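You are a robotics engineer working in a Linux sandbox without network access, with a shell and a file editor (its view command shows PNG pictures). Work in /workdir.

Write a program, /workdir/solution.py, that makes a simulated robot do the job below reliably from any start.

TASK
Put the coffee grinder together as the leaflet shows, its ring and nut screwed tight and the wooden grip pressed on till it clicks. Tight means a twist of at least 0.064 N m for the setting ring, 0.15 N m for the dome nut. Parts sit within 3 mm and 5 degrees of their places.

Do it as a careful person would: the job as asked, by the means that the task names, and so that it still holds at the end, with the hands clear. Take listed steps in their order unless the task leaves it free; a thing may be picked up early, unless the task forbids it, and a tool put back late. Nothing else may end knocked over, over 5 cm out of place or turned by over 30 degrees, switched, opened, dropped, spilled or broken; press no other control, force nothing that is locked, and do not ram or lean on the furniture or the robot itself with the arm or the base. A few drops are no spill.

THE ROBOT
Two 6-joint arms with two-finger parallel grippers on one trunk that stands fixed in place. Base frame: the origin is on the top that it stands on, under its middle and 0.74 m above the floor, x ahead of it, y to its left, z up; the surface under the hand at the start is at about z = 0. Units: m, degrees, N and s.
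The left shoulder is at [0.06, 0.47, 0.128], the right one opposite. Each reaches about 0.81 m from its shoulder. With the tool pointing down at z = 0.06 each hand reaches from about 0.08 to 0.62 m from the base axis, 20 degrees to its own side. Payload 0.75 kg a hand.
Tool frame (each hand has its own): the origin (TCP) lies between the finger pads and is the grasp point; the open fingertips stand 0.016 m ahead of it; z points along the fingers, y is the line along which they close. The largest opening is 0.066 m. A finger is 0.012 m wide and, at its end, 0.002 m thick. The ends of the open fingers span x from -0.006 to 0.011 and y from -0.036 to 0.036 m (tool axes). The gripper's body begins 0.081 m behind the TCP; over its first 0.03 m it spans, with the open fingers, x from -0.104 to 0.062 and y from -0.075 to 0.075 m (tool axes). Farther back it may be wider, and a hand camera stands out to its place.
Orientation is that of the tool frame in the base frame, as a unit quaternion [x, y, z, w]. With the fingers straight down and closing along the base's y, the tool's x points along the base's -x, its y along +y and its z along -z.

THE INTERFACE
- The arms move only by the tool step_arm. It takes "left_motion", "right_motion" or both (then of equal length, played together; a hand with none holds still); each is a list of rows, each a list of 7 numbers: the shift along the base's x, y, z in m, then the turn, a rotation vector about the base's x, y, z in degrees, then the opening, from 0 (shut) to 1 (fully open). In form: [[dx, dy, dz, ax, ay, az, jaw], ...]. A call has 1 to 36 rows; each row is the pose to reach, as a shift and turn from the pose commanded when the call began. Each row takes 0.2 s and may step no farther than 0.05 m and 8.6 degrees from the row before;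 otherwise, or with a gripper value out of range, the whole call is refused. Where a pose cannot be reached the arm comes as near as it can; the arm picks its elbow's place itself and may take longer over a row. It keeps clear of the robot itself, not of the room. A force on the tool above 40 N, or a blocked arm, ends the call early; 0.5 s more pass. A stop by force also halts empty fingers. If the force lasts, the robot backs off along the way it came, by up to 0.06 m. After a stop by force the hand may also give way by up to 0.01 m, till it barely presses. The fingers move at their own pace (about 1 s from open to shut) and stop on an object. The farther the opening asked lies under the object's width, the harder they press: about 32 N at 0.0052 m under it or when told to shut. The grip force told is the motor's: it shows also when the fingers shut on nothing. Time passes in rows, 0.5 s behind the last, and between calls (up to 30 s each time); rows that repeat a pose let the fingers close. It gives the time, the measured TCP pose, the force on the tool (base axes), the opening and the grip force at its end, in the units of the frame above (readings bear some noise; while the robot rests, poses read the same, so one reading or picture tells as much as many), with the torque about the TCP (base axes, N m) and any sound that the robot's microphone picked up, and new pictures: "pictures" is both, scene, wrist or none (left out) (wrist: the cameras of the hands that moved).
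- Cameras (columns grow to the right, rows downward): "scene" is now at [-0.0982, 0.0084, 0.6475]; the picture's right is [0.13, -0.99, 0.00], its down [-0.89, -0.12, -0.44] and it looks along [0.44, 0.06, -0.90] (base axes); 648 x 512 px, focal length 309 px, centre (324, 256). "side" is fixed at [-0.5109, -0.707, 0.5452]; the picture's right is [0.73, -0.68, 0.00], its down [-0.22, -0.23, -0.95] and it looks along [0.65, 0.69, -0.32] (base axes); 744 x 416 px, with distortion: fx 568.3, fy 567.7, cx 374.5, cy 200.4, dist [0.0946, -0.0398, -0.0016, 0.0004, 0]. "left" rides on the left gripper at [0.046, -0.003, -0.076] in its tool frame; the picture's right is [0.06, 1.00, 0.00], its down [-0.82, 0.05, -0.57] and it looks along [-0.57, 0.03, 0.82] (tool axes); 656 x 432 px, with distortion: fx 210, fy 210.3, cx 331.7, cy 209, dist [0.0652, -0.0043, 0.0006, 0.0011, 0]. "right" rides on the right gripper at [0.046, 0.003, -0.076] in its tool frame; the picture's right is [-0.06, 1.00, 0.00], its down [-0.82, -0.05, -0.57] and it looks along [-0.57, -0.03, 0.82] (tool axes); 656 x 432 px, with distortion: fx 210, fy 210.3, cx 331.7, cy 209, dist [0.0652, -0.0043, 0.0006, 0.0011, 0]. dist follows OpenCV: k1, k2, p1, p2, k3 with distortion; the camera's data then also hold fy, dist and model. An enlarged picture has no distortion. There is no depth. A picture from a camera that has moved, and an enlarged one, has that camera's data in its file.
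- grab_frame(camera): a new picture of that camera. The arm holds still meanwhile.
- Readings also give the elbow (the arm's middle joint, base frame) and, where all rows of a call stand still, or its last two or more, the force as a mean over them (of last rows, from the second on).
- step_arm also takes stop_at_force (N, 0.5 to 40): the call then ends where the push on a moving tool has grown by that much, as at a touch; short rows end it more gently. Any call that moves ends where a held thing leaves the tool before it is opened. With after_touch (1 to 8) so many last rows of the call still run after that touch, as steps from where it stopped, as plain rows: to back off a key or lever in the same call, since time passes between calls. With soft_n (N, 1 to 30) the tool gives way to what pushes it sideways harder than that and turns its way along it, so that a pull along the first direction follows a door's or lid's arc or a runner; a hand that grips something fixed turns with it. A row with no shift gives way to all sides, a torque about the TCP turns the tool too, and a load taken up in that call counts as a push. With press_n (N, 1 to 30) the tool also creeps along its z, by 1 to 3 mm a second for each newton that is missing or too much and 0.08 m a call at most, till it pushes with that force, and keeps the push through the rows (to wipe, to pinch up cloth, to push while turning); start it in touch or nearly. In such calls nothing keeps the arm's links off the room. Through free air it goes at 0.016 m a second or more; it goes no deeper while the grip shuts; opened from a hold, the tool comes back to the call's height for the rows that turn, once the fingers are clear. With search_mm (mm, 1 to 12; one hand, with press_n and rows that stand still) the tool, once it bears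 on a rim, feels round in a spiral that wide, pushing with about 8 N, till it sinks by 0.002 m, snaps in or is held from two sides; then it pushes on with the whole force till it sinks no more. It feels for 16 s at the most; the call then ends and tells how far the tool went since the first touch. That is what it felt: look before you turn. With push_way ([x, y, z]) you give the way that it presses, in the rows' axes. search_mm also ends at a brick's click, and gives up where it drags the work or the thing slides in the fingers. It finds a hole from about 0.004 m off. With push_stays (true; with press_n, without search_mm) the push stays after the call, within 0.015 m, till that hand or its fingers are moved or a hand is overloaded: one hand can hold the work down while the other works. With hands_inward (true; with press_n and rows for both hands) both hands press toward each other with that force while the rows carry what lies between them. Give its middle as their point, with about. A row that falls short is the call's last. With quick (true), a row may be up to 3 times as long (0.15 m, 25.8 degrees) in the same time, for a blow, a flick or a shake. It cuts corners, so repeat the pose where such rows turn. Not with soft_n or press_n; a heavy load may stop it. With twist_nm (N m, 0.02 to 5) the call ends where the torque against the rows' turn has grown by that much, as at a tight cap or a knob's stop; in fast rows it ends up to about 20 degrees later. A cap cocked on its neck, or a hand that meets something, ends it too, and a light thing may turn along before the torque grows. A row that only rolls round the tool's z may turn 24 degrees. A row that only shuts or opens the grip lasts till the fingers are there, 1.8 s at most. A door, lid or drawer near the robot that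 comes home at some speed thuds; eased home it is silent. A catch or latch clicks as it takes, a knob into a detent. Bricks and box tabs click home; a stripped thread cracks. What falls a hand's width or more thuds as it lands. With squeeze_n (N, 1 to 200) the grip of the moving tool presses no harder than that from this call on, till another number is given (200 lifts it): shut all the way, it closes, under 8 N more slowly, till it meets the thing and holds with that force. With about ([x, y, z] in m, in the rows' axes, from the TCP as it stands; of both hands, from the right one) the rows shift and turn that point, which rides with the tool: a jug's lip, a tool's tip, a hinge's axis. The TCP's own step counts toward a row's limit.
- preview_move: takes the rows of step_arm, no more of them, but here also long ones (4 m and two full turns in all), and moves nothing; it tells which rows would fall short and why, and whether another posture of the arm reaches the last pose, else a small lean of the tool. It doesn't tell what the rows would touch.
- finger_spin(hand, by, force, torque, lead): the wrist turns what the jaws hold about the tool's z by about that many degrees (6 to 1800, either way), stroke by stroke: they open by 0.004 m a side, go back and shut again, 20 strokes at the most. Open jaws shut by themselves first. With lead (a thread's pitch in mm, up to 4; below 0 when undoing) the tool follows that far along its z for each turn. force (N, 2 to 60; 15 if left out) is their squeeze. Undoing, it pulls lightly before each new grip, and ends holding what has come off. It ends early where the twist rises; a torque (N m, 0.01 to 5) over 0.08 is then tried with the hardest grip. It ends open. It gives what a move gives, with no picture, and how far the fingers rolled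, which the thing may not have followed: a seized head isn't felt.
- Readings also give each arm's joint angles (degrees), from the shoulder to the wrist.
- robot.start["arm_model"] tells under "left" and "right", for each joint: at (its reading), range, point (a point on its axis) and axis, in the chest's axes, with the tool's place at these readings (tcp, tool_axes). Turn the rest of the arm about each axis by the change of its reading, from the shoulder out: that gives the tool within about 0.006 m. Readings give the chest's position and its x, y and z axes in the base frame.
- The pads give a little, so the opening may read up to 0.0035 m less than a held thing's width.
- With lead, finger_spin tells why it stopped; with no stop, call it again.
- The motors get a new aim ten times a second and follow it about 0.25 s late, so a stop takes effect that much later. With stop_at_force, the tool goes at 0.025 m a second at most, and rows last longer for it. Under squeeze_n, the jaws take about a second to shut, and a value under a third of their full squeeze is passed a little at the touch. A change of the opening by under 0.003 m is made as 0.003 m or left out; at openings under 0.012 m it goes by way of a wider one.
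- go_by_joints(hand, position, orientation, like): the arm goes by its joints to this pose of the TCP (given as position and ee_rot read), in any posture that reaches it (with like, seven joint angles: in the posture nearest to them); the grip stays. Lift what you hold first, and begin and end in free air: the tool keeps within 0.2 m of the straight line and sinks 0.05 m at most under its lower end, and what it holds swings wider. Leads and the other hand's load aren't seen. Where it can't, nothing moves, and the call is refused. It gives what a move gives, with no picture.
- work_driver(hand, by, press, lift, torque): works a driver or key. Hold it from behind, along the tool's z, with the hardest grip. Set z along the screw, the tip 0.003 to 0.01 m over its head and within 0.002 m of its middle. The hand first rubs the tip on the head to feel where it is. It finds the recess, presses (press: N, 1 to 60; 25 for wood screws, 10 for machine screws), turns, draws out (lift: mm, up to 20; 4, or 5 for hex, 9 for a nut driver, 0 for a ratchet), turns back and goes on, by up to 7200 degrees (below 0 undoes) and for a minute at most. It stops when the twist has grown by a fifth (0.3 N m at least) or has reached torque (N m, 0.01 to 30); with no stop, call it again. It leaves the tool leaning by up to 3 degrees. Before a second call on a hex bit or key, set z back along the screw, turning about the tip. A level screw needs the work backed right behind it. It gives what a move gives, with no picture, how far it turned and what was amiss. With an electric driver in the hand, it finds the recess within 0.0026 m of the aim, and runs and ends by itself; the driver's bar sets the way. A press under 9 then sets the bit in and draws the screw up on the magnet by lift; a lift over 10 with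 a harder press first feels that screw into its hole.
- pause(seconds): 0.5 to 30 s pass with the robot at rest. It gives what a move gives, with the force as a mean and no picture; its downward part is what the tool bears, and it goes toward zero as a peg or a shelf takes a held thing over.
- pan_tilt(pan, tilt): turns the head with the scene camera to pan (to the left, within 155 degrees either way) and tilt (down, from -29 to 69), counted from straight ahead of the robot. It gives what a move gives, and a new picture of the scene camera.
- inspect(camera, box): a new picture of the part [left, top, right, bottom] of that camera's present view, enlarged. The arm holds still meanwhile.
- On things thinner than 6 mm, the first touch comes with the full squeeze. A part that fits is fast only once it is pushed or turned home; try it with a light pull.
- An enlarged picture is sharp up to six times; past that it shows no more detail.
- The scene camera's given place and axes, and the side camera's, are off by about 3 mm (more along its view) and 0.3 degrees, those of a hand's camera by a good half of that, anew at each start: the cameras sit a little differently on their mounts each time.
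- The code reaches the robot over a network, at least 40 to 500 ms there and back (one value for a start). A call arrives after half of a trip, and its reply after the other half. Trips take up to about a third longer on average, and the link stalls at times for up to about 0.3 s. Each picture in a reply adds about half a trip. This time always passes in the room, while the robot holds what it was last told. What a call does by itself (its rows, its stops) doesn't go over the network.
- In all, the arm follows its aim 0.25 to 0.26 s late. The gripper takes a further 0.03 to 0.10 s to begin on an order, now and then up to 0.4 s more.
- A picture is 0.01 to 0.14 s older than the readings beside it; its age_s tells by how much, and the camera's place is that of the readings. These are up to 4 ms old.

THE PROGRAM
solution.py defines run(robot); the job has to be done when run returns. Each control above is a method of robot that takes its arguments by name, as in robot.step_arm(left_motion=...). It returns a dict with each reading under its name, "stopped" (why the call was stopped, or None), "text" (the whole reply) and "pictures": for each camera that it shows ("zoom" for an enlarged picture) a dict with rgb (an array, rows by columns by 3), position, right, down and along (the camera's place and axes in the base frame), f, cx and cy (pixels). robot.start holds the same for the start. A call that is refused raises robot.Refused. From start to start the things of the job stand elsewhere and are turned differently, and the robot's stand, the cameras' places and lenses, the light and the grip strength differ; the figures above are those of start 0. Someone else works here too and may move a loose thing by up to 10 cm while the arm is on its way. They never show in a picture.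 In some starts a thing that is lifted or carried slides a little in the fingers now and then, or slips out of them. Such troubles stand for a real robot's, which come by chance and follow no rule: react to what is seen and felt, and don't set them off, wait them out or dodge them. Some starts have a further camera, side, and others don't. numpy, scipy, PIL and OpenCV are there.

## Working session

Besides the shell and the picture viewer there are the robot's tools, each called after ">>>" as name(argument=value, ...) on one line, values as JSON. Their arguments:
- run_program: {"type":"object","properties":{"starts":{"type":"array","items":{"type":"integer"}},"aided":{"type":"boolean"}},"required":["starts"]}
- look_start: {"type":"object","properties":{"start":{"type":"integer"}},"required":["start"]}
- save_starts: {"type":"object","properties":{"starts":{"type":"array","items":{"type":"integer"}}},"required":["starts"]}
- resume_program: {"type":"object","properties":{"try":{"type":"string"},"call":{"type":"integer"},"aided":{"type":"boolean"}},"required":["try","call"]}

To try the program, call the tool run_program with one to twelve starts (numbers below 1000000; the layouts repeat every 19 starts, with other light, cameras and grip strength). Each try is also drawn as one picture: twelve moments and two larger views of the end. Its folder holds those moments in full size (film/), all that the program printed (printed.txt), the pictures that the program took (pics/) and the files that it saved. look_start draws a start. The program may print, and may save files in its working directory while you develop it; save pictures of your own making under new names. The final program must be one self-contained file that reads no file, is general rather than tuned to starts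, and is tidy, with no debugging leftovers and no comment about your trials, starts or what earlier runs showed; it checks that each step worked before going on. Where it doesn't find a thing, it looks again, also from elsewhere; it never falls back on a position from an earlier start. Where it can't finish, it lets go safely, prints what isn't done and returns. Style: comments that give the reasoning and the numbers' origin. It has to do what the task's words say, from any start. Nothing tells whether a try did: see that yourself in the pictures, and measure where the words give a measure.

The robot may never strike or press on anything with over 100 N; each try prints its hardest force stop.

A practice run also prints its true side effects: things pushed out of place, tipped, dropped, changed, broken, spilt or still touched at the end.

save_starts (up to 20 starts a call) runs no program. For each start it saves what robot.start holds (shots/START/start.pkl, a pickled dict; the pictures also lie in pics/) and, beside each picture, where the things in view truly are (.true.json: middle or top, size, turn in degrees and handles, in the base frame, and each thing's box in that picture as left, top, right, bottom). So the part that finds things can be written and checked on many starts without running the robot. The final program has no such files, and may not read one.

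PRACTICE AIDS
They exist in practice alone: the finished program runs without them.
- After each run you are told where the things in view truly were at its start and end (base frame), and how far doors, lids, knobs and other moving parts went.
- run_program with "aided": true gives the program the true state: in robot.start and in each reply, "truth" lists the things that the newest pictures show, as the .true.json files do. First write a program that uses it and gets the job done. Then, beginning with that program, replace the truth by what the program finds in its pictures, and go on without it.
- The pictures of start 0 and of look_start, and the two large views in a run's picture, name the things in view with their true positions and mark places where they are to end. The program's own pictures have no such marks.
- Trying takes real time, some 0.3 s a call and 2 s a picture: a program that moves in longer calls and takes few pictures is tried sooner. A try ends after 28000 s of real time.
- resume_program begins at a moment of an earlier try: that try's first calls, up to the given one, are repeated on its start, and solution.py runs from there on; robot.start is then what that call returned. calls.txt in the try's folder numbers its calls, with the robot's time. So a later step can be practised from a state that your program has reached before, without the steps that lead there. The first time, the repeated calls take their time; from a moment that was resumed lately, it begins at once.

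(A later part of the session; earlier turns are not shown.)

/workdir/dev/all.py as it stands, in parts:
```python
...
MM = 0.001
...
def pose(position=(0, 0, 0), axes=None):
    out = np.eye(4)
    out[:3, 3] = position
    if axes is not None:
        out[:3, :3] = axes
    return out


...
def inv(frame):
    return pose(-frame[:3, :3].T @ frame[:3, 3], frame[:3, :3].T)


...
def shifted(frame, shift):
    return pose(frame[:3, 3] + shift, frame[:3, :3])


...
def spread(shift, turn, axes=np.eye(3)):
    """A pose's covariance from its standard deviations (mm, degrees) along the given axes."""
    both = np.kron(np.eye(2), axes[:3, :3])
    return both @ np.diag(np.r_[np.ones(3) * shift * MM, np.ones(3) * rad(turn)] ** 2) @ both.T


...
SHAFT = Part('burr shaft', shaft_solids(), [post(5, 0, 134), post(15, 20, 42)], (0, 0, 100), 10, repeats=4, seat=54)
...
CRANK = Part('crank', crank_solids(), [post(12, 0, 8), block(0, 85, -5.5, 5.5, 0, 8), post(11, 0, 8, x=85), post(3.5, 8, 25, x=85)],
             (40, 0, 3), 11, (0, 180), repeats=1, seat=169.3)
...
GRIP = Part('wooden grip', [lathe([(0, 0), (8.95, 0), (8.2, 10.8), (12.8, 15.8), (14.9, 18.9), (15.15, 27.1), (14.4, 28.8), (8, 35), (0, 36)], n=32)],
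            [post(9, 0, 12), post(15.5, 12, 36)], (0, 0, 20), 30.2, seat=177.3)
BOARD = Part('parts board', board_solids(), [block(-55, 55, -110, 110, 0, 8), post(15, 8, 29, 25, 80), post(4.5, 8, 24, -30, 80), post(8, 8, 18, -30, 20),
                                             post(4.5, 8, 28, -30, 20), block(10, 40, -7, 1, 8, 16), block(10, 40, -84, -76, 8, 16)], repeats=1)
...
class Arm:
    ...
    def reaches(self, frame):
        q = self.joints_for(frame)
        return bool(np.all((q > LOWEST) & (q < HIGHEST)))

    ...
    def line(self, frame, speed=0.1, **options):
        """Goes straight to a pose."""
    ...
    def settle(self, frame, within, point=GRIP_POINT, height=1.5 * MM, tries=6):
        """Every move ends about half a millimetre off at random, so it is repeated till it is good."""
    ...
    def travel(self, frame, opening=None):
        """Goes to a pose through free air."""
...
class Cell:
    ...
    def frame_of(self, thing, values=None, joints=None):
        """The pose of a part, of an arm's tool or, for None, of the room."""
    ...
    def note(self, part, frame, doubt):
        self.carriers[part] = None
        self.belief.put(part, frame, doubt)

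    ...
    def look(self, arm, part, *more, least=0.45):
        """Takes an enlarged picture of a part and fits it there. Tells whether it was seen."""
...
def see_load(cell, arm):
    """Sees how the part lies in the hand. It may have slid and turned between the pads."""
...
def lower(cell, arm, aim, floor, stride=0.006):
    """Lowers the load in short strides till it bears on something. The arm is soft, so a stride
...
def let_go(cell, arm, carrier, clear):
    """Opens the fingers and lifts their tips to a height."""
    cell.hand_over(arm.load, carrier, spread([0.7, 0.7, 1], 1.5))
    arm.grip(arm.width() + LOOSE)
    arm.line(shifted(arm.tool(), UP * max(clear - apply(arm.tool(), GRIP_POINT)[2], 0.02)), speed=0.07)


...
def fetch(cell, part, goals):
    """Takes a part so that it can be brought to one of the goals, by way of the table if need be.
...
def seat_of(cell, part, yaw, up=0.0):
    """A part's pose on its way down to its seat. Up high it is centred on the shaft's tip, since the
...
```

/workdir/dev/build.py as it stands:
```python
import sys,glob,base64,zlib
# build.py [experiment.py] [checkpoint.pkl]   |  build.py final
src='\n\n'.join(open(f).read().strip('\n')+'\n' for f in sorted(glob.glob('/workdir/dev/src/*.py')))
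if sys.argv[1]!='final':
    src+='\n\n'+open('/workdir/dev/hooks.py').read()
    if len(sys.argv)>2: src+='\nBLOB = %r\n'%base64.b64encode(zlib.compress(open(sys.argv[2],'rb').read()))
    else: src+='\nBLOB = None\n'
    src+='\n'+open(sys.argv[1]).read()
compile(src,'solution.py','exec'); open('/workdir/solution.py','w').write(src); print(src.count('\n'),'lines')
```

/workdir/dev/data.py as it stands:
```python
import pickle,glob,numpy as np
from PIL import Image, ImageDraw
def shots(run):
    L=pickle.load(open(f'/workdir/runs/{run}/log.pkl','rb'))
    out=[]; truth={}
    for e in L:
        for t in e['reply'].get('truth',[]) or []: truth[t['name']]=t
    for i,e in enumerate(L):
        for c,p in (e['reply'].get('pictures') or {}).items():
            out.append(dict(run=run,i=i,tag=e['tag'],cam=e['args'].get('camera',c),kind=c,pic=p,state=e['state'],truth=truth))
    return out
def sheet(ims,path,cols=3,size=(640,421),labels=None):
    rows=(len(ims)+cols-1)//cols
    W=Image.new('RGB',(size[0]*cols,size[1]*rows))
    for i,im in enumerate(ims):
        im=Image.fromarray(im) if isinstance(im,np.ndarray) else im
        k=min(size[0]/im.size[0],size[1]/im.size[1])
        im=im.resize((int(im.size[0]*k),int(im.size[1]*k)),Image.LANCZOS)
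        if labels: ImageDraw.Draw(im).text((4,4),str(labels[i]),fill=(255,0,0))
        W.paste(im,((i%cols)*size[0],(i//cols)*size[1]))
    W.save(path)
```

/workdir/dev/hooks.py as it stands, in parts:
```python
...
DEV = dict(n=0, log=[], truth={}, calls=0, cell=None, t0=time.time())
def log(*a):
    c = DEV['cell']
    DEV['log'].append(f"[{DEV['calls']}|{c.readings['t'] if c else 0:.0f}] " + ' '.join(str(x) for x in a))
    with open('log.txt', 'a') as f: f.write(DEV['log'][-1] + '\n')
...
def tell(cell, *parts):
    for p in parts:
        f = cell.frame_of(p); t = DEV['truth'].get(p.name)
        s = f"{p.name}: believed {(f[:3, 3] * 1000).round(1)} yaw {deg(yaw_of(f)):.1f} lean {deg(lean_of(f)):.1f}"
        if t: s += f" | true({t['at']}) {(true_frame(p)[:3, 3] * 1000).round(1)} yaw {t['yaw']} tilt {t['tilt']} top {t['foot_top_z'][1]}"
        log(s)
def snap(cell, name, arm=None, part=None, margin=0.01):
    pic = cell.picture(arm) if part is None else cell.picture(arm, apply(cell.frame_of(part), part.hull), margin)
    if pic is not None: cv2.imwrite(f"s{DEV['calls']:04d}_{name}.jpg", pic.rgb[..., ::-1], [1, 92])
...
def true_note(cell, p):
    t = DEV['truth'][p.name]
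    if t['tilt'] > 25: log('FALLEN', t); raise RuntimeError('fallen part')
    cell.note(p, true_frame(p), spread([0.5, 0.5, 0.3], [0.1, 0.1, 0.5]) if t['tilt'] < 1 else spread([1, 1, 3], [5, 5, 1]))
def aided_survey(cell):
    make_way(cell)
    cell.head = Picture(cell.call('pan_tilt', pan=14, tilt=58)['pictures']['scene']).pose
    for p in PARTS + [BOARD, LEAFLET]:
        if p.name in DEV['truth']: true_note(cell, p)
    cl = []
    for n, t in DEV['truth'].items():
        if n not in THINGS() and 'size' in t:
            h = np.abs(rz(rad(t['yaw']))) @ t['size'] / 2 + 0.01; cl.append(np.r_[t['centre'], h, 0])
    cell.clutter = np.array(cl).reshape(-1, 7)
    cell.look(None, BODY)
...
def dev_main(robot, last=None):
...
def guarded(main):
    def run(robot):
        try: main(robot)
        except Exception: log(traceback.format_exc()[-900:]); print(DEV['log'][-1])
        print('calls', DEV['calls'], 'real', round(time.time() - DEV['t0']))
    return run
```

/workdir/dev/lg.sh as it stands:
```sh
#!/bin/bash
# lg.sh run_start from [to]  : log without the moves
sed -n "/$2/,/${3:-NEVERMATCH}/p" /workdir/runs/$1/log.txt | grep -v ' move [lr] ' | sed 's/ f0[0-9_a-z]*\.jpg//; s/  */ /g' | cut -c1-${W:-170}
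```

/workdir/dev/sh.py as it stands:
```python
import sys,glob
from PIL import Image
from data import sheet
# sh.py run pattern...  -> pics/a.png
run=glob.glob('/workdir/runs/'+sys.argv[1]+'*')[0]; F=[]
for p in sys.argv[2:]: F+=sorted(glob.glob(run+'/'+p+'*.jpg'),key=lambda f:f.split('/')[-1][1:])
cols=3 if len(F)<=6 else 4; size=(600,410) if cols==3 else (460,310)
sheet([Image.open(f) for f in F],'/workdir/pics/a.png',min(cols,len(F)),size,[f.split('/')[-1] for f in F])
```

```bash
cd /workdir/dev; W=150 ./lg.sh 024_start14 'TROUBLE the dome nut does' | grep -v '>> step_arm' | sed 's/F \[[^]]*\] //' | awk 'NR<=60'; ls ../runs/024_start14 | grep -v '^f0' ; ls ../runs/024_start14/f06[78]* ../runs/024_start14/f07* ../runs/024_start14/f08*; python3 sh.py 024_start14 f0567 f0650 f0680 f0700 f0773 f0815
```

```text
[774|1348] TROUBLE the dome nut does not come tight
[774|1348] -- free_hands
[785|1375] -- see_crank right hand
[786|1375] fit right crank 0.72 chi 2 sd 1.1 d [ 0.6 -1.1 -1.2] [0.2 2.6 2.6]
[786|1375] crank: believed [213. 86.6 170.2] yaw -62.7 lean 0.2 | true(786) [214. 87.3 169. ] yaw -63.0 tilt 1 top 0.195
[791|1384] -- screw_down left hand dome nut
[794|1391] fit left dome nut 0.38 chi 1 sd 0.3 d [ 0.1 -0.2 0. ] [-0.1 0.1 0. ]
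[797|1396] -- wind left hand
[798|1397] turn 280 -> -138.4 lag -0.00 T -0.24 at [213.4 87.9 183.9] w 25.0 30.2
[799|1398] turn 3 -> -137.0 lag 1.60 T 0.20 at [214. 88.2 183.9] w 25.0 30.7
[800|1399] turn 3 -> -134.0 lag 1.59 T 0.13 at [214.1 88.3 183.9] w 25.0 29.5
[801|1400] turn 3 -> -130.6 lag 1.20 T 0.07 at [214.1 88.3 184. ] w 24.7 29.8
[802|1401] turn 3 -> -127.8 lag 1.42 T 0.03 at [214.2 88.3 184. ] w 24.5 30.1
[803|1402] turn 3 -> -124.5 lag 1.14 T 0.00 at [214.2 88.3 184.1] w 24.0 29.6
[804|1404] turn 265 -> -115.9 lag -0.00 T -0.24 at [214.4 88.5 184.1] w 23.3 30.5
[805|1405] turn 3 -> -115.1 lag 2.13 T 0.23 at [214.8 88.6 184. ] w 23.3 30.3
[806|1406] turn 3 -> -112.4 lag 2.44 T 0.43 at [215. 88.6 184.1] w 23.3 29.8
[807|1407] turn 3 -> -109.7 lag 2.80 T 0.46 at [214.8 88.5 184. ] w 23.5 29.9
[807|1407] tight -110
[811|1411] fit left dome nut 0.62 chi 2 sd 0.5 d [-0.4 -0.4 0.5] [0. 0.2 0.1]
[816|1424] setting ring: believed [212.7 86.5 139.1] yaw 119.2 lean 0.1 | true(816) [213. 87. 139.] yaw -60.0 tilt 0 top 0.152
[816|1424] checkpoint 14 real 2942
calls.txt
ck_01.pkl
ck_02.pkl
ck_03.pkl
ck_04.pkl
ck_05.pkl
ck_06.pkl
ck_07.pkl
ck_08.pkl
ck_09.pkl
ck_10.pkl
ck_11.pkl
ck_12.pkl
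ck_13.pkl
ck_14.pkl
film
film.png
fits.pkl
log.txt
pics
printed.txt
solution.py
../runs/024_start14/f0680_3_l_nut.jpg
../runs/024_start14/f0700_4_l_nut.jpg
../runs/024_start14/f0719_5_l_nut.jpg
../runs/024_start14/f0737_6_l_nut.jpg
../runs/024_start14/f0755_7_l_nut.jpg
../runs/024_start14/f0773_8_l_nut.jpg
../runs/024_start14/f0786_9_r_crank.jpg
../runs/024_start14/f0794_0_l_nut.jpg
../runs/024_start14/f0811_1_l_nut.jpg
```

View /workdir/pics/a.png

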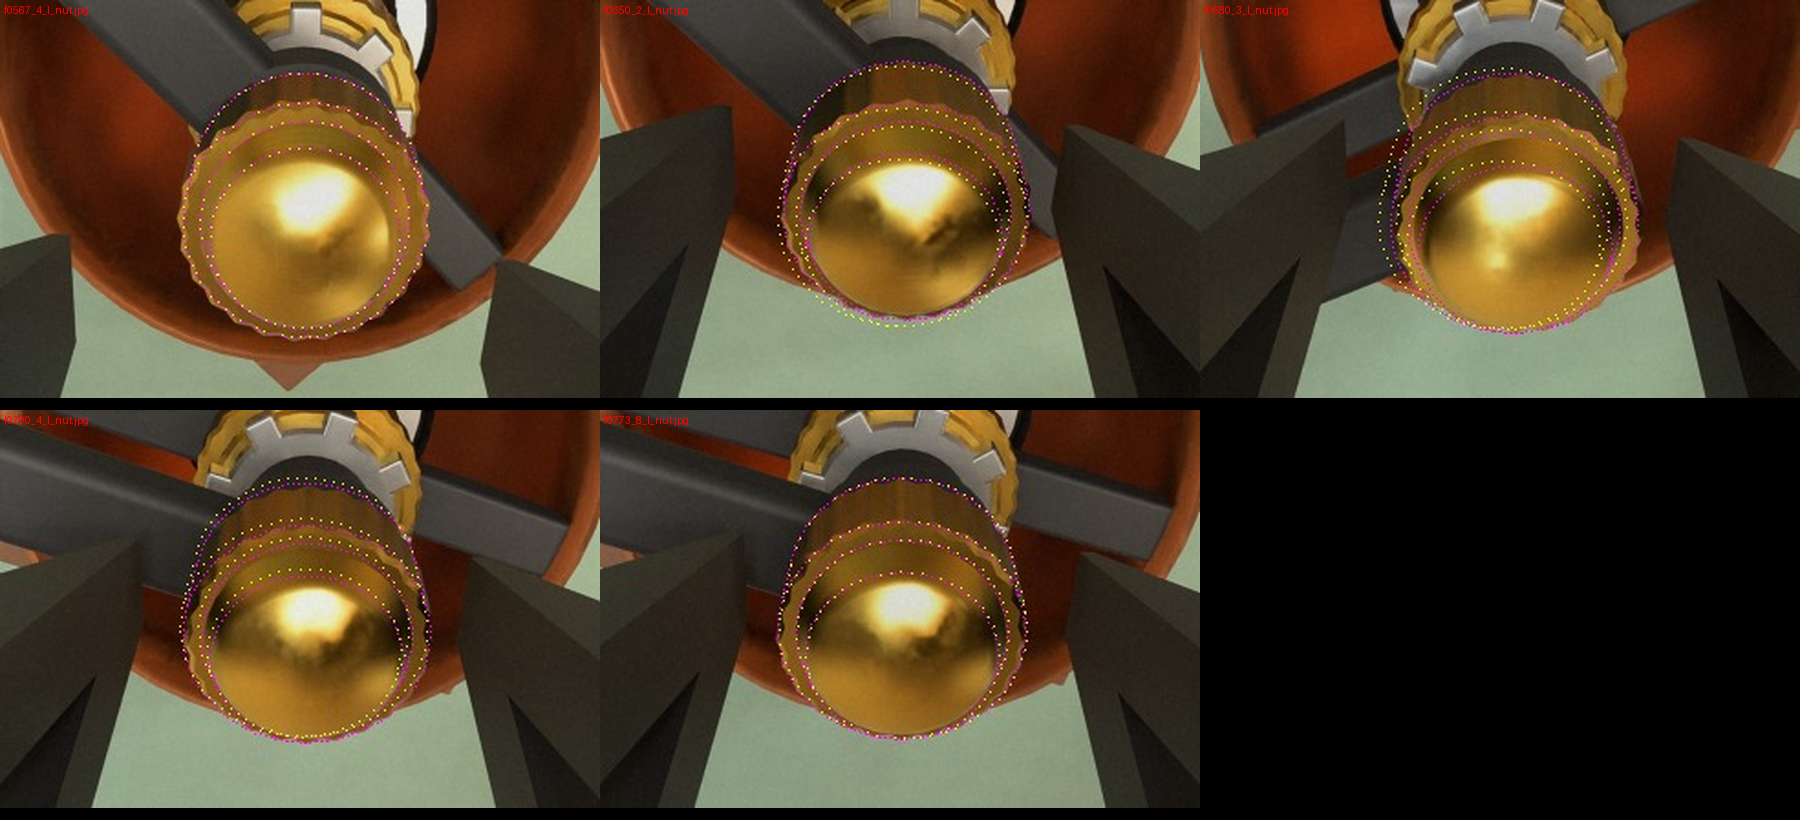

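```bash
cd /workdir/dev; grep -h '>>' ../runs/024_start14/log.txt | sed 's/^[^ ]* *//' | cut -c1-200 | sed 's/[0-9.]\+/N/g' | sort | uniq -c | sort -rn | head -20; tail -c 1500 ../runs/024_start14/printed.txt; cat dry.py; cat lay.py | head -30
```

```text
     12 >> step_arm stopped in row N (left hand): the torque grew by the amount asked; the commanded pose is now the measured one 
Trouble: the drawer does not go into its opening.
Trouble: the setting ring is not where it was.
Trouble: the dome nut does not come tight.
calls 816 real 2942
# kinematic dry run of the plan on the true layouts:  dry.py k...
import sys, glob, pickle, time
src = '\n\n'.join(open(f).read() for f in sorted(glob.glob('/workdir/dev/src/*.py')))
exec(compile(src, 'all.py', 'exec')); open('all.py', 'w').write(src)
from lay import T
np.set_printoptions(precision=1, suppress=True, linewidth=200)
class Robot:
    class Refused(Exception): pass
LOG = []
def log(*a): LOG.append(' '.join(str(x) for x in a))
def setq(arm, q):
    f = arm.links(q)[1]; r = arm.cell.readings
    r[arm.name + '_position'] = f[:3, 3]; r[arm.name + '_ee_rot'] = Rotation.from_matrix(f[:3, :3]).as_quat(); arm.command = f
W = {}
def follow(self, path, free=True, **k):
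    q = path[-1]; cell = self.cell
    if self.load and self.load not in (BODY, DRAWER):
        f = self.tool(q) @ cell.belief.values[self.load]
        floor = self.load.seat if norm((f - cell.frame_of(BODY))[:2, 3]) < (0.01 if self.load is not GRIP else 0.09) else 0
        if f[2, 3] < floor: q = self.joints_for(shifted(self.tool(q), UP * (floor - f[2, 3])))
    if free and len(path) > 3 and sys._getframe(1).f_code.co_name == 'travel':
        r = self.room(path).min()
        if r < 0.004: log(f'[tight {r * 1000:.0f} {sys._getframe(2).f_code.co_name}]')
    setq(self, q); W['rows'] = W.get('rows', 0) + len(path) + 5
    if self.opening > 0: cell.readings[self.name + '_grip_width'] = self.opening
    return True
def grip(self, opening, squeeze=200):
    self.opening = opening = min(opening, WIDEST); f = sys._getframe(1).f_locals
    self.cell.readings[self.name + '_grip_width'] = opening or (f['part'].width if 'part' in f else 0.021)
Arm.follow, Arm.grip, Arm.resume = follow, grip, lambda self: None
Arm.send = lambda self, frames, **k: setq(self, self.solve(frames[-1])) or True
Cell.look = lambda *a, **k: True
def wind(arm, tight):
    cell = arm.cell; p = NUT if NUT in cell.mounted() else RING; cell.belief.values[p][2, 3] -= 0.002
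    return True
def traced(name, text):
    f = globals()[name]
    def g(*a, **k):
        t = time.time(); r = f(*a, **k); log(text(r, *a, **k)) ; return r
    globals()[name] = g
def brief(f): return f"({f[0, 3]:.2f},{f[1, 3]:.2f},{deg(yaw_of(f)):.0f})"
_c = close_on
def close_on(cell, arm, part, grasp):
    log(f"{part.name.split()[-1]}:{arm.name[0]}{deg(np.arctan2(-grasp[2, 0], -grasp[2, 2])):.0f}".replace('-0', '0')); _c(cell, arm, part, grasp)
traced('set_down', lambda r, cell, arm, f: 'ASIDE' + brief(f))
traced('drag_body', lambda r, cell, arm, g, f: 'DRAG' + brief(f))
traced('best_hold', lambda r, cell, f: '-' if not r else f'h{r[1].name[0]}{deg(np.arctan2(-r[2][2, 0], -r[2][2, 2])):.0f}')
def true_frame(part, t):
    F = pose(t['centre'], rz(rad(t['yaw']))); F[:3, 3] -= F[:3, :3] @ (part.shape.middle * [1, 1, 0]); F[2, 3] = t['foot_top_z'][0] if not (part is CRANK and t['tilt']) else 0.008
    return F
def make(k):
    robot = Robot(); robot.start = pickle.load(open(f'/workdir/shots/{k}/start.pkl', 'rb')); cell = Cell(robot)
    names = {p.name: p for p in PARTS + [BOARD, LEAFLET]}; d = {**T[k], **EXTRA.get(k, {})}
    for n, t in d.items():
        if n in names: cell.note(names[n], true_frame(names[n], t), spread(0.1, 0.1))
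    if BOARD not in cell.carriers: cell.note(BOARD, cell.frame_of(SHAFT) @ pose((-0.025, -0.08, -0.008)), spread(0.1, 0.1))
    cell.clutter = np.array([np.r_[t['centre'], np.abs(rz(rad(t['yaw']))) @ t['size'] / 2 + 0.01, 0] for n, t in d.items() if n not in names and 'size' in t]).reshape(-1, 7)
    return cell
EXTRA = {}
if __name__ == '__main__':
  for k in map(int, sys.argv[1:]):
    LOG.clear(); W.clear(); t0 = time.time(); cell = make(k); log(brief(cell.frame_of(BODY)))
    try:
        make_way(cell); prepare(cell)
        for name, step in STEPS: step(cell)
    except Trouble as t: log('TROUBLE', t)
    print(k, ' '.join(LOG), f"| {W['rows'] * 0.2:.0f}s cpu {time.time() - t0:.0f}", flush=True)
import json,glob,numpy as np
T={}
for k in range(19):
    d={}
    for f in glob.glob(f'/workdir/shots/{k}/pics/*.true.json'):
        j=json.load(open(f)); j=j if isinstance(j,list) else j.get('things',j)
        for t in j: d[t['name']]=t
    T[k]=d
if __name__=='__main__':
    N=['grinder body','grounds drawer','ring burr','burr shaft','spring','copper hopper','setting ring','star washer','spacer','crank','dome nut','wooden grip']
    print('   '+' '.join(f'{n[-7:]:>9s}' for n in N))
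    for k,d in T.items():
        print(f'{k:2d} '+' '.join(('%4.2f/%4.2f'%tuple(np.hypot(d[n]['centre'][0]-0.06,d[n]['centre'][1]-s) for s in (0.47,-0.47))).replace('0.','.').rjust(9) if n in d else ' '*9 for n in N), d['grinder body']['centre'][:2],d['grinder body']['yaw'])
    import cv2
    im=np.full((4*420,5*300,3),255,np.uint8)
    for k,d in T.items():
        o=np.array([(k%5)*300,(k//5)*420]); 
        P=lambda p:tuple(np.round(o+[p[0]*420+10,(0.66-p[1])*400]).astype(int))
        cv2.putText(im,str(k),tuple(o+[270,20]),0,0.6,(0,0,0))
        cv2.rectangle(im,tuple(o),tuple(o+[299,419]),(200,200,200))
        cv2.circle(im,P((0,0)),20,(0,0,0)); cv2.circle(im,P((0.06,0.47)),30,(0,0,0))
        for n,t in d.items():
            if 'size' not in t: continue
            a=np.radians(t['yaw']); R=np.array([[np.cos(a),-np.sin(a)],[np.sin(a),np.cos(a)]]); s=np.array(t['size'][:2])/2; c=np.array(t['centre'][:2])
            if c[1]<-0.38: continue
            col={'grinder body':(0,0,160),'grounds drawer':(0,150,200),'copper hopper':(0,80,255),'ring burr':(90,90,90),'parts board':(0,180,0),'crank':(200,0,0),'burr shaft':(200,0,200)}.get(n,(0,0,0))
            cv2.polylines(im,[np.array([P(c+R@(s*u)) for u in ((1,1),(1,-1),(-1,-1),(-1,1))])],True,col)
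            if n=='grinder body': cv2.arrowedLine(im,P(c),P(c+R@[0,-0.17]),col)
            if n in('spring','setting ring','spacer','dome nut','wooden grip','star washer'): cv2.putText(im,{'spring':'sp','setting ring':'R','spacer':'c','dome nut':'N','wooden grip':'G','star washer':'w'}[n],P(c+[0.015,0]),0,0.35,(0,0,0))
    cv2.imwrite('/workdir/pics/lay.png',im)
```

```bash
cd /workdir/dev; python3 - <<'E'
import re
s=open('hooks.py').read()
s=s.replace("""        if p.name in DEV['truth']: true_note(cell, p)
    cl = []""","""        if p.name in DEV['truth']: true_note(cell, p)
    if BOARD not in cell.carriers: cell.note(BOARD, cell.frame_of(SHAFT) @ pose((-0.025, -0.08, -0.008)), spread([1, 1, 0.3], [0.1, 0.1, 1]))
    cl = []""")
s=s.replace("except Exception: log(traceback.format_exc()[-900:]); print(DEV['log'][-1])","except Exception as e: log(traceback.format_exc()[-1200:]); print('FAILED', repr(e)[:150])")
open('hooks.py','w').write(s)
E
cat > y2.py <<'E'
def main(robot):
    cell = dev_main(robot, 'prepare')
    part = GRIP
    goals = {yaw: [seat_of(cell, part, yaw, up) for up in (0, 0.04)] for yaw in part.yaws}
    arm, yaw = fetch(cell, part, goals)
    def aim(up): return seat_of(cell, part, yaw, up) @ inv(cell.belief.values[part])
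    hover = shifted(aim(0.035), -0.02 * aim(0)[:3, 0] * [1, 1, 0])
    arm.travel(hover if arm.reaches(hover) else aim(0.035))
    see_load(cell, arm); cell.look(arm, CRANK)
    arm.line(aim(0.022), speed=0.05); arm.settle(aim(0.022), 0.7 * MM, cell.belief.values[part][:3, 3], tries=4)
    up = lower(cell, arm, aim, -4 * MM)
    see_load(cell, arm); tell(cell, GRIP, CRANK); snap(cell, 'rest', None, GRIP)
    for k in range(14):
        arm.line(aim(up - 0.003 * k), speed=0.03, free=False)
        log('   deeper', 3 * k, 'height', round((cell.frame_of(part) - seat_of(cell, part, yaw))[2, 3] * 1000, 1))
        if 'click' in cell.readings['text'] or cell.readings['stopped']: log(cell.readings['text'][-400:]); break
    see_load(cell, arm); tell(cell, GRIP, CRANK); snap(cell, 'pressed', None, GRIP)
    arm.line(aim(0), speed=0.03, free=False)
    let_go(cell, arm, None, 0.08)
    cell.look(arm, GRIP); tell(cell, GRIP, CRANK)
run = guarded(main)
E
python3 build.py y2.py
```

```text
2024 lines
```

>>> run_program(starts=[1,2,4], aided=true)

```text
start 1: the program ran to its end; ended at 0 s after 2 calls; force stops 0; side effects: none; picture: runs/025_start1/film.png
truly, at the start (base frame, m): grinder body middle [0.327, 0.189, 0.049], turned 117.0 degrees; grounds drawer middle [0.121, 0.075, 0.02], turned -103.0 degrees; ring burr middle [0.229, 0.522, 0.012], turned -5.0 degrees; burr shaft middle [0.422, -0.164, 0.075], turned -88.0 degrees; spring middle [0.492, -0.149, 0.012], turned 31.0 degrees; copper hopper middle [0.409, 0.399, 0.03], turned -21.0 degrees; star washer middle [0.36, -0.112, 0.02], turned -88.0 degrees; spacer middle [0.465, 0.231, 0.007], turned -154.0 degrees; crank middle [0.305, -0.219, 0.013], turned 11.0 degrees; setting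 ring middle [0.182, -0.012, 0.007], turned 6.0 degrees; dome nut middle [0.464, 0.005, 0.01], turned -117.0 degrees; wooden grip middle [0.432, 0.07, 0.018], turned 54.0 degrees; parts board middle [0.341, -0.142, 0.015], turned -88.0 degrees; grinder leaflet middle [0.605, 0.337, 0.133], turned -88.0 degrees; leaf pane middle [0.335, -0.407, 0.046], turned -90.0 degrees; amber pane middle [0.42, -0.407, 0.046], turned -90.0 degrees
truly, at the end (base frame, m): grinder body middle [0.327, 0.189, 0.049], turned 117.0 degrees; grounds drawer middle [0.121, 0.075, 0.02], turned -103.0 degrees; ring burr middle [0.229, 0.522, 0.012], turned -5.0 degrees; burr shaft middle [0.422, -0.164, 0.075], turned -88.0 degrees; spring middle [0.492, -0.149, 0.012], turned 31.0 degrees; copper hopper middle [0.409, 0.399, 0.03], turned -21.0 degrees; star washer middle [0.36, -0.112, 0.02], turned -88.0 degrees; spacer middle [0.465, 0.231, 0.007], turned -154.0 degrees; crank middle [0.305, -0.219, 0.013], turned 11.0 degrees; setting ring middle [0.182, -0.012, 0.007], turned 6.0 degrees; dome nut middle [0.464, 0.005, 0.01], turned -117.0 degrees; wooden grip middle [0.432, 0.07, 0.018], turned 54.0 degrees; parts board middle [0.341, -0.142, 0.015], turned -88.0 degrees; grinder leaflet middle [0.605, 0.337, 0.133], turned -88.0 degrees; leaf pane middle [0.335, -0.407, 0.046], turned -90.0 degrees; amber pane middle [0.42, -0.407, 0.046], turned -90.0 degrees
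FAILED NameError("name 'survey' is not defined")
calls 2 real 2

start 2: the program ran to its end; ended at 1 s after 2 calls; force stops 0; side effects: none; picture: runs/025_start2/film.png
truly, at the start (base frame, m): grinder body middle [0.285, 0.039, 0.049], turned -51.0 degrees; grounds drawer middle [0.173, 0.339, 0.02], turned 84.0 degrees; ring burr middle [0.135, 0.228, 0.012], turned -114.0 degrees; burr shaft middle [0.34, -0.168, 0.075], turned -92.0 degrees; spring middle [0.117, -0.134, 0.012], turned 17.0 degrees; copper hopper middle [0.317, 0.341, 0.03], turned -46.0 degrees; star washer middle [0.283, -0.111, 0.02], turned -92.0 degrees; spacer middle [0.402, 0.051, 0.007], turned -140.0 degrees; crank middle [0.464, -0.191, 0.013], turned 113.0 degrees; setting ring middle [0.055, -0.103, 0.007], turned -17.0 degrees; dome nut middle [0.352, -0.26, 0.01], turned 24.0 degrees; wooden grip middle [0.134, -0.015, 0.018], turned 153.0 degrees; amber pane middle [0.37, -0.457, 0.046], turned -90.0 degrees; blue pane middle [0.37, -0.543, 0.046], turned -90.0 degrees; window leaflet middle [0.559, -0.49, 0.133], turned -90.0 degrees; leaf pane middle [0.285, -0.457, 0.046], turned -90.0 degrees
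truly, at the end (base frame, m): grinder body middle [0.285, 0.039, 0.049], turned -51.0 degrees; grounds drawer middle [0.173, 0.339, 0.02], turned 84.0 degrees; ring burr middle [0.135, 0.228, 0.012], turned -114.0 degrees; burr shaft middle [0.34, -0.168, 0.075], turned -92.0 degrees; spring middle [0.117, -0.134, 0.012], turned 17.0 degrees; copper hopper middle [0.317, 0.341, 0.03], turned -46.0 degrees; star washer middle [0.283, -0.111, 0.02], turned -92.0 degrees; spacer middle [0.402, 0.051, 0.007], turned -140.0 degrees; crank middle [0.464, -0.191, 0.013], turned 113.0 degrees; setting ring middle [0.055, -0.103, 0.007], turned -17.0 degrees; dome nut middle [0.352, -0.26, 0.01], turned 24.0 degrees; wooden grip middle [0.134, -0.015, 0.018], turned 153.0 degrees; amber pane middle [0.37, -0.457, 0.046], turned -90.0 degrees; blue pane middle [0.37, -0.543, 0.046], turned -90.0 degrees; window leaflet middle [0.559, -0.49, 0.133], turned -90.0 degrees; leaf pane middle [0.285, -0.457, 0.046], turned -90.0 degrees
FAILED NameError("name 'survey' is not defined")
calls 2 real 2

start 4: the program ran to its end; ended at 0 s after 2 calls; force stops 0; side effects: none; picture: runs/025_start4/film.png
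truly, at the start (base frame, m): grinder body middle [0.366, 0.14, 0.049], turned -82.0 degrees; grounds drawer middle [0.238, 0.354, 0.02], turned 108.0 degrees; ring burr middle [0.234, 0.466, 0.012], turned 167.0 degrees; burr shaft middle [0.366, -0.239, 0.075], turned -115.0 degrees; spring middle [0.414, 0.034, 0.012], turned 124.0 degrees; copper hopper middle [0.415, 0.359, 0.03], turned -146.0 degrees; star washer middle [0.335, -0.164, 0.02], turned -115.0 degrees; spacer middle [0.221, 0.071, 0.007], turned 37.0 degrees; crank middle [0.214, 0.006, 0.013], turned -169.0 degrees; setting ring middle [0.191, 0.172, 0.007], turned 123.0 degrees; dome nut middle [0.474, 0.056, 0.01], turned -1.0 degrees; wooden grip middle [0.476, -0.05, 0.018], turned 4.0 degrees; parts board middle [0.304, -0.182, 0.015], turned -115.0 degrees; leaf pane middle [0.335, -0.407, 0.046], turned -90.0 degrees; amber pane middle [0.42, -0.407, 0.046], turned -90.0 degrees; blue pane middle [0.25, -0.407, 0.046], turned -90.0 degrees
truly, at the end (base frame, m): grinder body middle [0.366, 0.14, 0.049], turned -82.0 degrees; grounds drawer middle [0.238, 0.354, 0.02], turned 108.0 degrees; ring burr middle [0.234, 0.466, 0.012], turned 167.0 degrees; burr shaft middle [0.366, -0.239, 0.075], turned -115.0 degrees; spring middle [0.414, 0.034, 0.012], turned 124.0 degrees; copper hopper middle [0.415, 0.359, 0.03], turned -146.0 degrees; star washer middle [0.335, -0.164, 0.02], turned -115.0 degrees; spacer middle [0.221, 0.071, 0.007], turned 37.0 degrees; crank middle [0.214, 0.006, 0.013], turned -169.0 degrees; setting ring middle [0.191, 0.172, 0.007], turned 123.0 degrees; dome nut middle [0.474, 0.056, 0.01], turned -1.0 degrees; wooden grip middle [0.476, -0.05, 0.018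], turned 4.0 degrees; parts board middle [0.304, -0.182, 0.015], turned -115.0 degrees; leaf pane middle [0.335, -0.407, 0.046], turned -90.0 degrees; amber pane middle [0.42, -0.407, 0.046], turned -90.0 degrees; blue pane middle [0.25, -0.407, 0.046], turned -90.0 degrees
FAILED NameError("name 'survey' is not defined")
calls 2 real 2
```

```bash
cd /workdir/dev; sed -i '1i survey, find_lost = aided_survey, aided_find' y2.py; python3 build.py y2.py
```

```text
2025 lines
```

>>> run_program(starts=[1,2], aided=true)

```text
start 1: the program ran to its end; ended at 117 s after 70 calls; force stops 0; side effects: none; picture: runs/026_start1/film.png
truly, at the start (base frame, m): grinder body middle [0.327, 0.189, 0.049], turned 117.0 degrees; grounds drawer middle [0.121, 0.075, 0.02], turned -103.0 degrees; ring burr middle [0.229, 0.522, 0.012], turned -5.0 degrees; burr shaft middle [0.422, -0.164, 0.075], turned -88.0 degrees; spring middle [0.492, -0.149, 0.012], turned 31.0 degrees; copper hopper middle [0.409, 0.399, 0.03], turned -21.0 degrees; star washer middle [0.36, -0.112, 0.02], turned -88.0 degrees; spacer middle [0.465, 0.231, 0.007], turned -154.0 degrees; crank middle [0.305, -0.219, 0.013], turned 11.0 degrees; setting ring middle [0.182, -0.012, 0.007], turned 6.0 degrees; dome nut middle [0.464, 0.005, 0.01], turned -117.0 degrees; wooden grip middle [0.432, 0.07, 0.018], turned 54.0 degrees; parts board middle [0.341, -0.142, 0.015], turned -88.0 degrees; grinder leaflet middle [0.605, 0.337, 0.133], turned -88.0 degrees; leaf pane middle [0.335, -0.407, 0.046], turned -90.0 degrees; amber pane middle [0.42, -0.407, 0.046], turned -90.0 degrees
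truly, at the end (base frame, m): grinder body middle [0.327, 0.189, 0.049], turned 117.0 degrees; grounds drawer middle [0.121, 0.075, 0.02], turned -103.0 degrees; ring burr middle [0.229, 0.522, 0.012], turned -5.0 degrees; burr shaft middle [0.422, -0.164, 0.075], turned -88.0 degrees; spring middle [0.492, -0.149, 0.012], turned 31.0 degrees; copper hopper middle [0.409, 0.399, 0.03], turned -21.0 degrees; star washer middle [0.36, -0.111, 0.02], turned -88.0 degrees; spacer middle [0.465, 0.231, 0.007], turned -154.0 degrees; crank middle [0.304, -0.228, 0.013], turned 14.0 degrees; setting ring middle [0.182, -0.012, 0.007], turned 6.0 degrees; dome nut middle [0.464, 0.005, 0.01], turned -117.0 degrees; wooden grip middle [0.346, -0.218, 0.026], turned 61.0 degrees; parts board middle [0.341, -0.141, 0.015], turned -88.0 degrees; leaf pane middle [0.335, -0.407, 0.046], turned -90.0 degrees; amber pane middle [0.42, -0.407, 0.046], turned -90.0 degrees; blue pane middle [0.25, -0.407, 0.046], turned -90.0 degrees
calls 70 real 157

start 2: the program ran to its end; ended at 126 s after 68 calls; force stops 0; side effects: none; picture: runs/026_start2/film.png
truly, at the start (base frame, m): grinder body middle [0.285, 0.039, 0.049], turned -51.0 degrees; grounds drawer middle [0.173, 0.339, 0.02], turned 84.0 degrees; ring burr middle [0.135, 0.228, 0.012], turned -114.0 degrees; burr shaft middle [0.34, -0.168, 0.075], turned -92.0 degrees; spring middle [0.117, -0.134, 0.012], turned 17.0 degrees; copper hopper middle [0.317, 0.341, 0.03], turned -46.0 degrees; star washer middle [0.283, -0.111, 0.02], turned -92.0 degrees; spacer middle [0.402, 0.051, 0.007], turned -140.0 degrees; crank middle [0.464, -0.191, 0.013], turned 113.0 degrees; setting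 ring middle [0.055, -0.103, 0.007], turned -17.0 degrees; dome nut middle [0.352, -0.26, 0.01], turned 24.0 degrees; wooden grip middle [0.134, -0.015, 0.018], turned 153.0 degrees; amber pane middle [0.37, -0.457, 0.046], turned -90.0 degrees; blue pane middle [0.37, -0.543, 0.046], turned -90.0 degrees; window leaflet middle [0.559, -0.49, 0.133], turned -90.0 degrees; leaf pane middle [0.285, -0.457, 0.046], turned -90.0 degrees
truly, at the end (base frame, m): grinder body middle [0.285, 0.039, 0.049], turned -51.0 degrees; grounds drawer middle [0.173, 0.339, 0.02], turned 84.0 degrees; ring burr middle [0.135, 0.228, 0.012], turned -114.0 degrees; burr shaft middle [0.34, -0.168, 0.075], turned -92.0 degrees; spring middle [0.117, -0.134, 0.012], turned 17.0 degrees; copper hopper middle [0.317, 0.341, 0.03], turned -46.0 degrees; star washer middle [0.283, -0.111, 0.02], turned -92.0 degrees; spacer middle [0.402, 0.051, 0.007], turned -140.0 degrees; crank middle [0.461, -0.192, 0.013], turned 111.0 degrees; setting ring middle [0.055, -0.103, 0.007], turned -17.0 degrees; dome nut middle [0.352, -0.26, 0.01], turned 24.0 degrees; wooden grip middle [0.445, -0.152, 0.026], turned -136.0 degrees; parts board middle [0.262, -0.14, 0.015], turned -92.0 degrees; amber pane middle [0.37, -0.457, 0.046], turned -90.0 degrees; leaf pane middle [0.285, -0.457, 0.046], turned -90.0 degrees; window leaflet middle [0.559, -0.49, 0.133], turned -90.0 degrees
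truly, parts that move: hall door handle turns from 0 (shut) to 40 (open) degrees: -0 at the start, -0 to -0 on the way, -0 at the end
calls 68 real 161
```

```bash
cd /workdir/dev; for k in 1 2; do sed -n '/-- lower/,$p' ../runs/026_start$k/log.txt | sed 's/ f0[0-9_a-z]*\.jpg//; s/  */ /g' | cut -c1-330; done
```

```text
[42|79] -- lower right hand
[43|80] move r n=2 at [ 348.7 -210. 52.1] miss [1.3 0.3 4.4] [ 0.5 -0.4 -0.2] F [0.6, -0.3, 1.5] w 29.4
[44|82] move r n=2 at [ 347.5 -210.7 46.7] miss [ 0.2 -0.4 1.9] [ 0.3 -0.3 -0.2] F [0.7, -0.4, 0.1] w 29.4
[45|84] move r n=1 at [ 347.5 -210.5 43.6] miss [ 0.1 -0.2 2.9] [ 0.2 -0.3 -0.1] F [1.0, -0.6, 0.4] w 29.4
[46|85] move r n=1 at [ 346.9 -210.7 40.9] miss [-0.4 -0.4 3.3] [ 0.2 -0.2 0.1] F [-2.2, -1.1, -0.1] w 29.4
[47|86] move r n=1 at [ 346.7 -210.2 38.6] miss [-0.6 -0. 3.7] [ 0.4 -0.3 0.4] F [1.2, -0.1, 0.5] w 29.4
[47|86] lowered to 6.4
[48|86] fit right wooden grip 0.63 chi 1 sd 1.1 d [ 0. -0.5 -0.7] [ 2. -0.2 0.2]
[48|86] wooden grip: believed [ 346.1 -211.2 14.2] yaw 60.2 lean 1.6 | true(48) [ 347. -211. 13.] yaw 60.0 tilt 1 top 0.05
[48|86] crank: believed [ 263.6 -227. -0. ] yaw 11.0 lean 0.0 | true(48) [ 263.9 -227. 0. ] yaw 11.0 tilt 0 top 0.025
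[50|88] move r n=1 at [ 346.7 -210.5 38.8] miss [-0.5 -0.2 0. ] [-0.1 -0.1 0.2] F [3.0, 1.3, -1.4] w 29.4
[50|88] deeper 0 height 6.4
[51|90] move r n=1 at [ 347.6 -210. 39.4] miss [0.2 0.3 3.5] [ 0.3 -0.4 0.1] F [1.1, -0.8, -0.5] w 29.4
[51|90] deeper 3 height 7.0
[52|91] move r n=2 at [ 347.3 -210.6 35.6] miss [-0. -0.3 2.8] [ 0.3 -0.2 -0.2] F [-1.5, -0.6, -0.4] w 29.4
[52|91] deeper 6 height 3.2
[53|92] move r n=1 at [ 348. -209.6 34.6] miss [0.6 0.7 4.8] [ 0.3 -0.4 -0.1] F [-2.2, -1.2, 2.6] w 29.4
[53|92] deeper 9 height 2.2
[54|94] move r n=2 at [ 348.9 -208.7 34.4] miss [1.5 1.4 7.5] [ 0.8 -0.7 -0.1] F [-1.0, -1.2, 5.3] w 29.4
[54|94] deeper 12 height 2.0
[55|96] move r n=2 at [ 349.9 -207.6 34.3] miss [ 2.4 2.4 10.4] [ 1. -1.3 0.2] F [-1.6, -1.5, 6.5] w 29.4
[55|96] deeper 15 height 1.9
[56|97] move r n=3 at [ 350.7 -206.9 32.5] miss [ 3.1 3.1 11.6] [ 1.3 -1.3 -0.2] F [-1.5, 0.0, 9.8] w 29.2
[56|97] deeper 18 height 0.1
[57|99] move r n=3 at [ 351.1 -206.7 31.9] miss [ 3.5 3.3 13.9] [ 1.4 -1.5 -0.1] F [-2.9, -1.5, 11.4] w 29.2
[57|99] deeper 21 height -0.5
[58|101] >> step_arm None heard: snap
[58|101] move r n=3 at [ 351.2 -206.3 30.4] miss [ 3.4 3.7 15.5] [ 1.4 -1.9 -0.2] F [-5.0, -3.0, 11.1] w 29.2
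[58|101] deeper 24 height -2.0
[59|103] move r n=4 at [ 352.3 -205.8 29.8] miss [ 4.5 4.1 17.8] [ 1.6 -2.2 0.3] F [-5.6, -4.8, 14.1] w 29.2
[59|103] deeper 27 height -2.6
[60|105] move r n=4 at [ 353.3 -205.4 27.8] miss [ 5.4 4.4 18.8] [ 1.7 -2.3 -0.3] F [-5.2, -0.9, 13.6] w 29.2
[60|105] deeper 30 height -4.6
[61|107] move r n=4 at [ 353.8 -204.8 25.5] miss [ 5.9 5. 19.5] [ 1.8 -2.5 -0.1] F [-4.5, -1.1, 17.2] w 29.2
[61|107] deeper 33 height -6.9
[62|109] move r n=4 at [ 354. -204.3 22.5] miss [ 6. 5.5 19.5] [ 1.8 -2.4 -0.2] F [-1.9, -1.1, 12.6] w 28.8
[62|109] deeper 36 height -9.8
[63|111] move r n=4 at [ 354.3 -204.4 19.2] miss [ 6.4 5.4 19.2] [ 1.7 -2.4 -0.2] F [-2.5, 1.9, 13.5] w 28.3
[63|111] deeper 39 height -13.2
[64|111] fit right wooden grip 0.17 chi 8 sd 1.1 d [-0.1 -3.8 0.2] [0. 0. 0.1]
[65|111] fit right wooden grip 0.37 chi 18 sd 2.8 d [ 1.1 12.4 -5.3] [-0.6 -0.9 1.8]
[65|111] wooden grip: believed [ 355.1 -204.1 -5.2] yaw 59.8 lean 2.9 | true(65) [ 353. -208. 8.] yaw 63.0 tilt 0 top 0.044
[65|111] crank: believed [ 263.6 -227. -0. ] yaw 11.0 lean 0.0 | true(65) [ 271.7 -230.5 0. ] yaw 16.0 tilt 0 top 0.025
[67|113] move r n=3 at [ 347.1 -212.1 31. ] miss [-0.1 -1.6 -1.3] [-0.3 0.1 -0.1] F [1.3, 0.0, -1.6] w 28.3
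[69|117] move r n=4 at [ 347.3 -211.4 81.5] miss [0.1 0.8 1.5] [0.2 0. 0. ] F [2.3, 2.6, -0.1] w 38.4
[70|117] fit right wooden grip 0.81 chi 5 sd 3.1 d [-1.3 0.7 -6.1] [-0.2 0.3 -0. ]
[70|117] wooden grip: believed [ 345.1 -218. 9.7] yaw 60.1 lean 0.1 | true(70) [ 346. -218. 8.] yaw 61.0 tilt 0 top 0.044
[70|117] crank: believed [ 263.6 -227.1 -0. ] yaw 11.0 lean 0.0 | true(70) [ 263.3 -238.1 0. ] yaw 14.0 tilt 0 top 0.025
[43|88] -- lower right hand
[44|90] move r n=2 at [ 446.8 -150.7 48.1] miss [-0.3 0.7 2.5] [ 0.1 -0.1 0.1] F [4.7, 3.1, 0.3] w 29.3
[45|91] move r n=2 at [ 446.8 -150.7 43.6] miss [-0.3 0.7 1.5] [ 0.3 -0.1 0.1] F [-1.1, 0.0, -1.5] w 29.3
[46|93] move r n=2 at [ 446.8 -151. 41.6] miss [-0.2 0.4 4. ] [ 0.3 -0.1 0.2] F [-4.3, -3.5, -2.0] w 29.3
[46|93] lowered to 11.6
[47|93] fit right wooden grip 0.86 chi 0 sd 1.3 d [-0.1 0.2 0.1] [-0.4 -0.4 0.2]
[47|93] wooden grip: believed [ 447.1 -150.9 19.4] yaw -135.1 lean 0.7 | true(47) [ 448. -150. 20.] yaw -135.0 tilt 1 top 0.057
[47|93] crank: believed [ 480.5 -229.6 -0.1] yaw 113.2 lean 0.0 | true(47) [ 480.4 -228.6 0. ] yaw 113.0 tilt 0 top 0.025
[49|95] move r n=1 at [ 446.6 -150.8 45.2] miss [-0.3 0.6 3.6] [ 0.2 -0.2 -0.2] F [3.2, 2.1, 0.0] w 29.3
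[49|95] deeper 0 height 15.1
[50|97] move r n=2 at [ 447.7 -149.8 42.5] miss [0.6 1.6 4. ] [ 0.5 -0.6 -0.2] F [4.3, 3.0, -0.1] w 29.3
[50|97] deeper 3 height 12.4
[51|99] move r n=2 at [ 445.9 -151.5 38.7] miss [-1.1 -0. 3.1] [ 0.2 -0.2 -0.2] F [-3.2, -2.7, -1.5] w 29.3
[51|99] deeper 6 height 8.6
[52|100] move r n=2 at [ 446.9 -150.8 35.7] miss [-0.1 0.6 3.1] [ 0.3 -0.4 -0.1] F [-0.1, 0.6, -0.6] w 29.3
[52|100] deeper 9 height 5.6
[53|102] move r n=2 at [ 447. -150.6 32.6] miss [0. 0.8 3. ] [ 0.3 -0.4 -0.1] F [0.1, 0.1, 0.2] w 29.3
[53|102] deeper 12 height 2.5
[54|104] move r n=2 at [ 446.1 -151.3 30.9] miss [-0.9 0.1 4.3] [ 0.2 -0.3 -0.2] F [-5.1, -4.6, -1.2] w 29.3
[54|104] deeper 15 height 0.8
[55|106] move r n=2 at [ 447.4 -150.3 31.3] miss [0.3 1. 7.8] [ 0.5 -0.5 -0.2] F [-7.1, -5.8, -1.4] w 29.3
[55|106] deeper 18 height 1.2
[56|108] move r n=2 at [ 447.9 -150.1 30.3] miss [0.7 1.2 9.8] [ 0.6 -0.7 -0.1] F [6.8, 6.1, 10.4] w 29.3
[56|108] deeper 21 height 0.2
[57|109] move r n=3 at [ 448.1 -149.9 30.2] miss [ 1. 1.4 12.7] [ 0.8 -0.9 -0. ] F [1.5, 1.3, 10.6] w 29.3
[57|109] deeper 24 height 0.1
[58|111] move r n=3 at [ 448.4 -149.6 30. ] miss [ 1.2 1.7 15.5] [ 1. -1.2 -0. ] F [4.6, 4.4, 14.9] w 29.3
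[58|111] deeper 27 height -0.1
[59|114] >> step_arm None heard: snap
[59|114] move r n=4 at [ 448.5 -149.4 28.9] miss [ 1.3 1.8 17.5] [ 1.3 -1.5 -0. ] F [-6.0, -4.9, 5.7] w 29.3
[59|114] deeper 30 height -1.2
[60|116] move r n=4 at [ 448.7 -149.2 28.8] miss [ 1.5 1.9 20.4] [ 1.3 -1.5 -0. ] F [-5.1, -2.7, 10.8] w 29.3
[60|116] deeper 33 height -1.3
[61|118] move r n=4 at [ 449. -149. 28.8] miss [ 1.7 2.1 23.3] [ 1.2 -1.6 0.1] F [-1.1, -0.5, 15.9] w 29.3
[61|118] deeper 36 height -1.3
[62|120] move r n=5 at [ 449.3 -148.5 28.4] miss [ 2. 2.5 26. ] [ 1.6 -1.9 -0. ] F [-5.2, -3.7, 15.2] w 29.3
[62|120] deeper 39 height -1.7
[63|120] fit right wooden grip 0.86 chi 0 sd 1.3 d [-0.1 0.2 -0.5] [-0.4 -0.1 -0. ]
[63|120] wooden grip: believed [ 450.2 -147.9 6.7] yaw -135.1 lean 2.8 | true(63) [ 450. -148. 8.] yaw -135.0 tilt 2 top 0.045
[63|120] crank: believed [ 480.5 -229.6 -0.1] yaw 113.2 lean 0.0 | true(63) [ 481.7 -227.8 0. ] yaw 112.0 tilt 1 top 0.026
[65|122] move r n=1 at [ 445.7 -151.4 31.2] miss [-1.3 0. 1.6] [ 0.1 0.1 -0.1] F [-4.3, -2.3, -1.3] w 29.3
[67|126] move r n=4 at [ 445.2 -150.7 80.5] miss [-1.3 -0.1 0.5] [-0.1 -0. -0.2] F [-4.9, -4.2, -1.6] w 39.0
[68|126] fit right wooden grip 0.97 chi 6 sd 1.2 d [-0. -1.8 1.2] [-0.2 -0. 0. ]
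[68|126] wooden grip: believed [ 444.8 -152.3 7.8] yaw -135.2 lean 0.2 | true(68) [ 445. -152. 8.] yaw -136.0 tilt 0 top 0.044
[68|126] crank: believed [ 480.5 -229.6 -0.1] yaw 113.2 lean 0.0 | true(68) [ 476. -231.1 0. ] yaw 111.0 tilt 0 top 0.025
```

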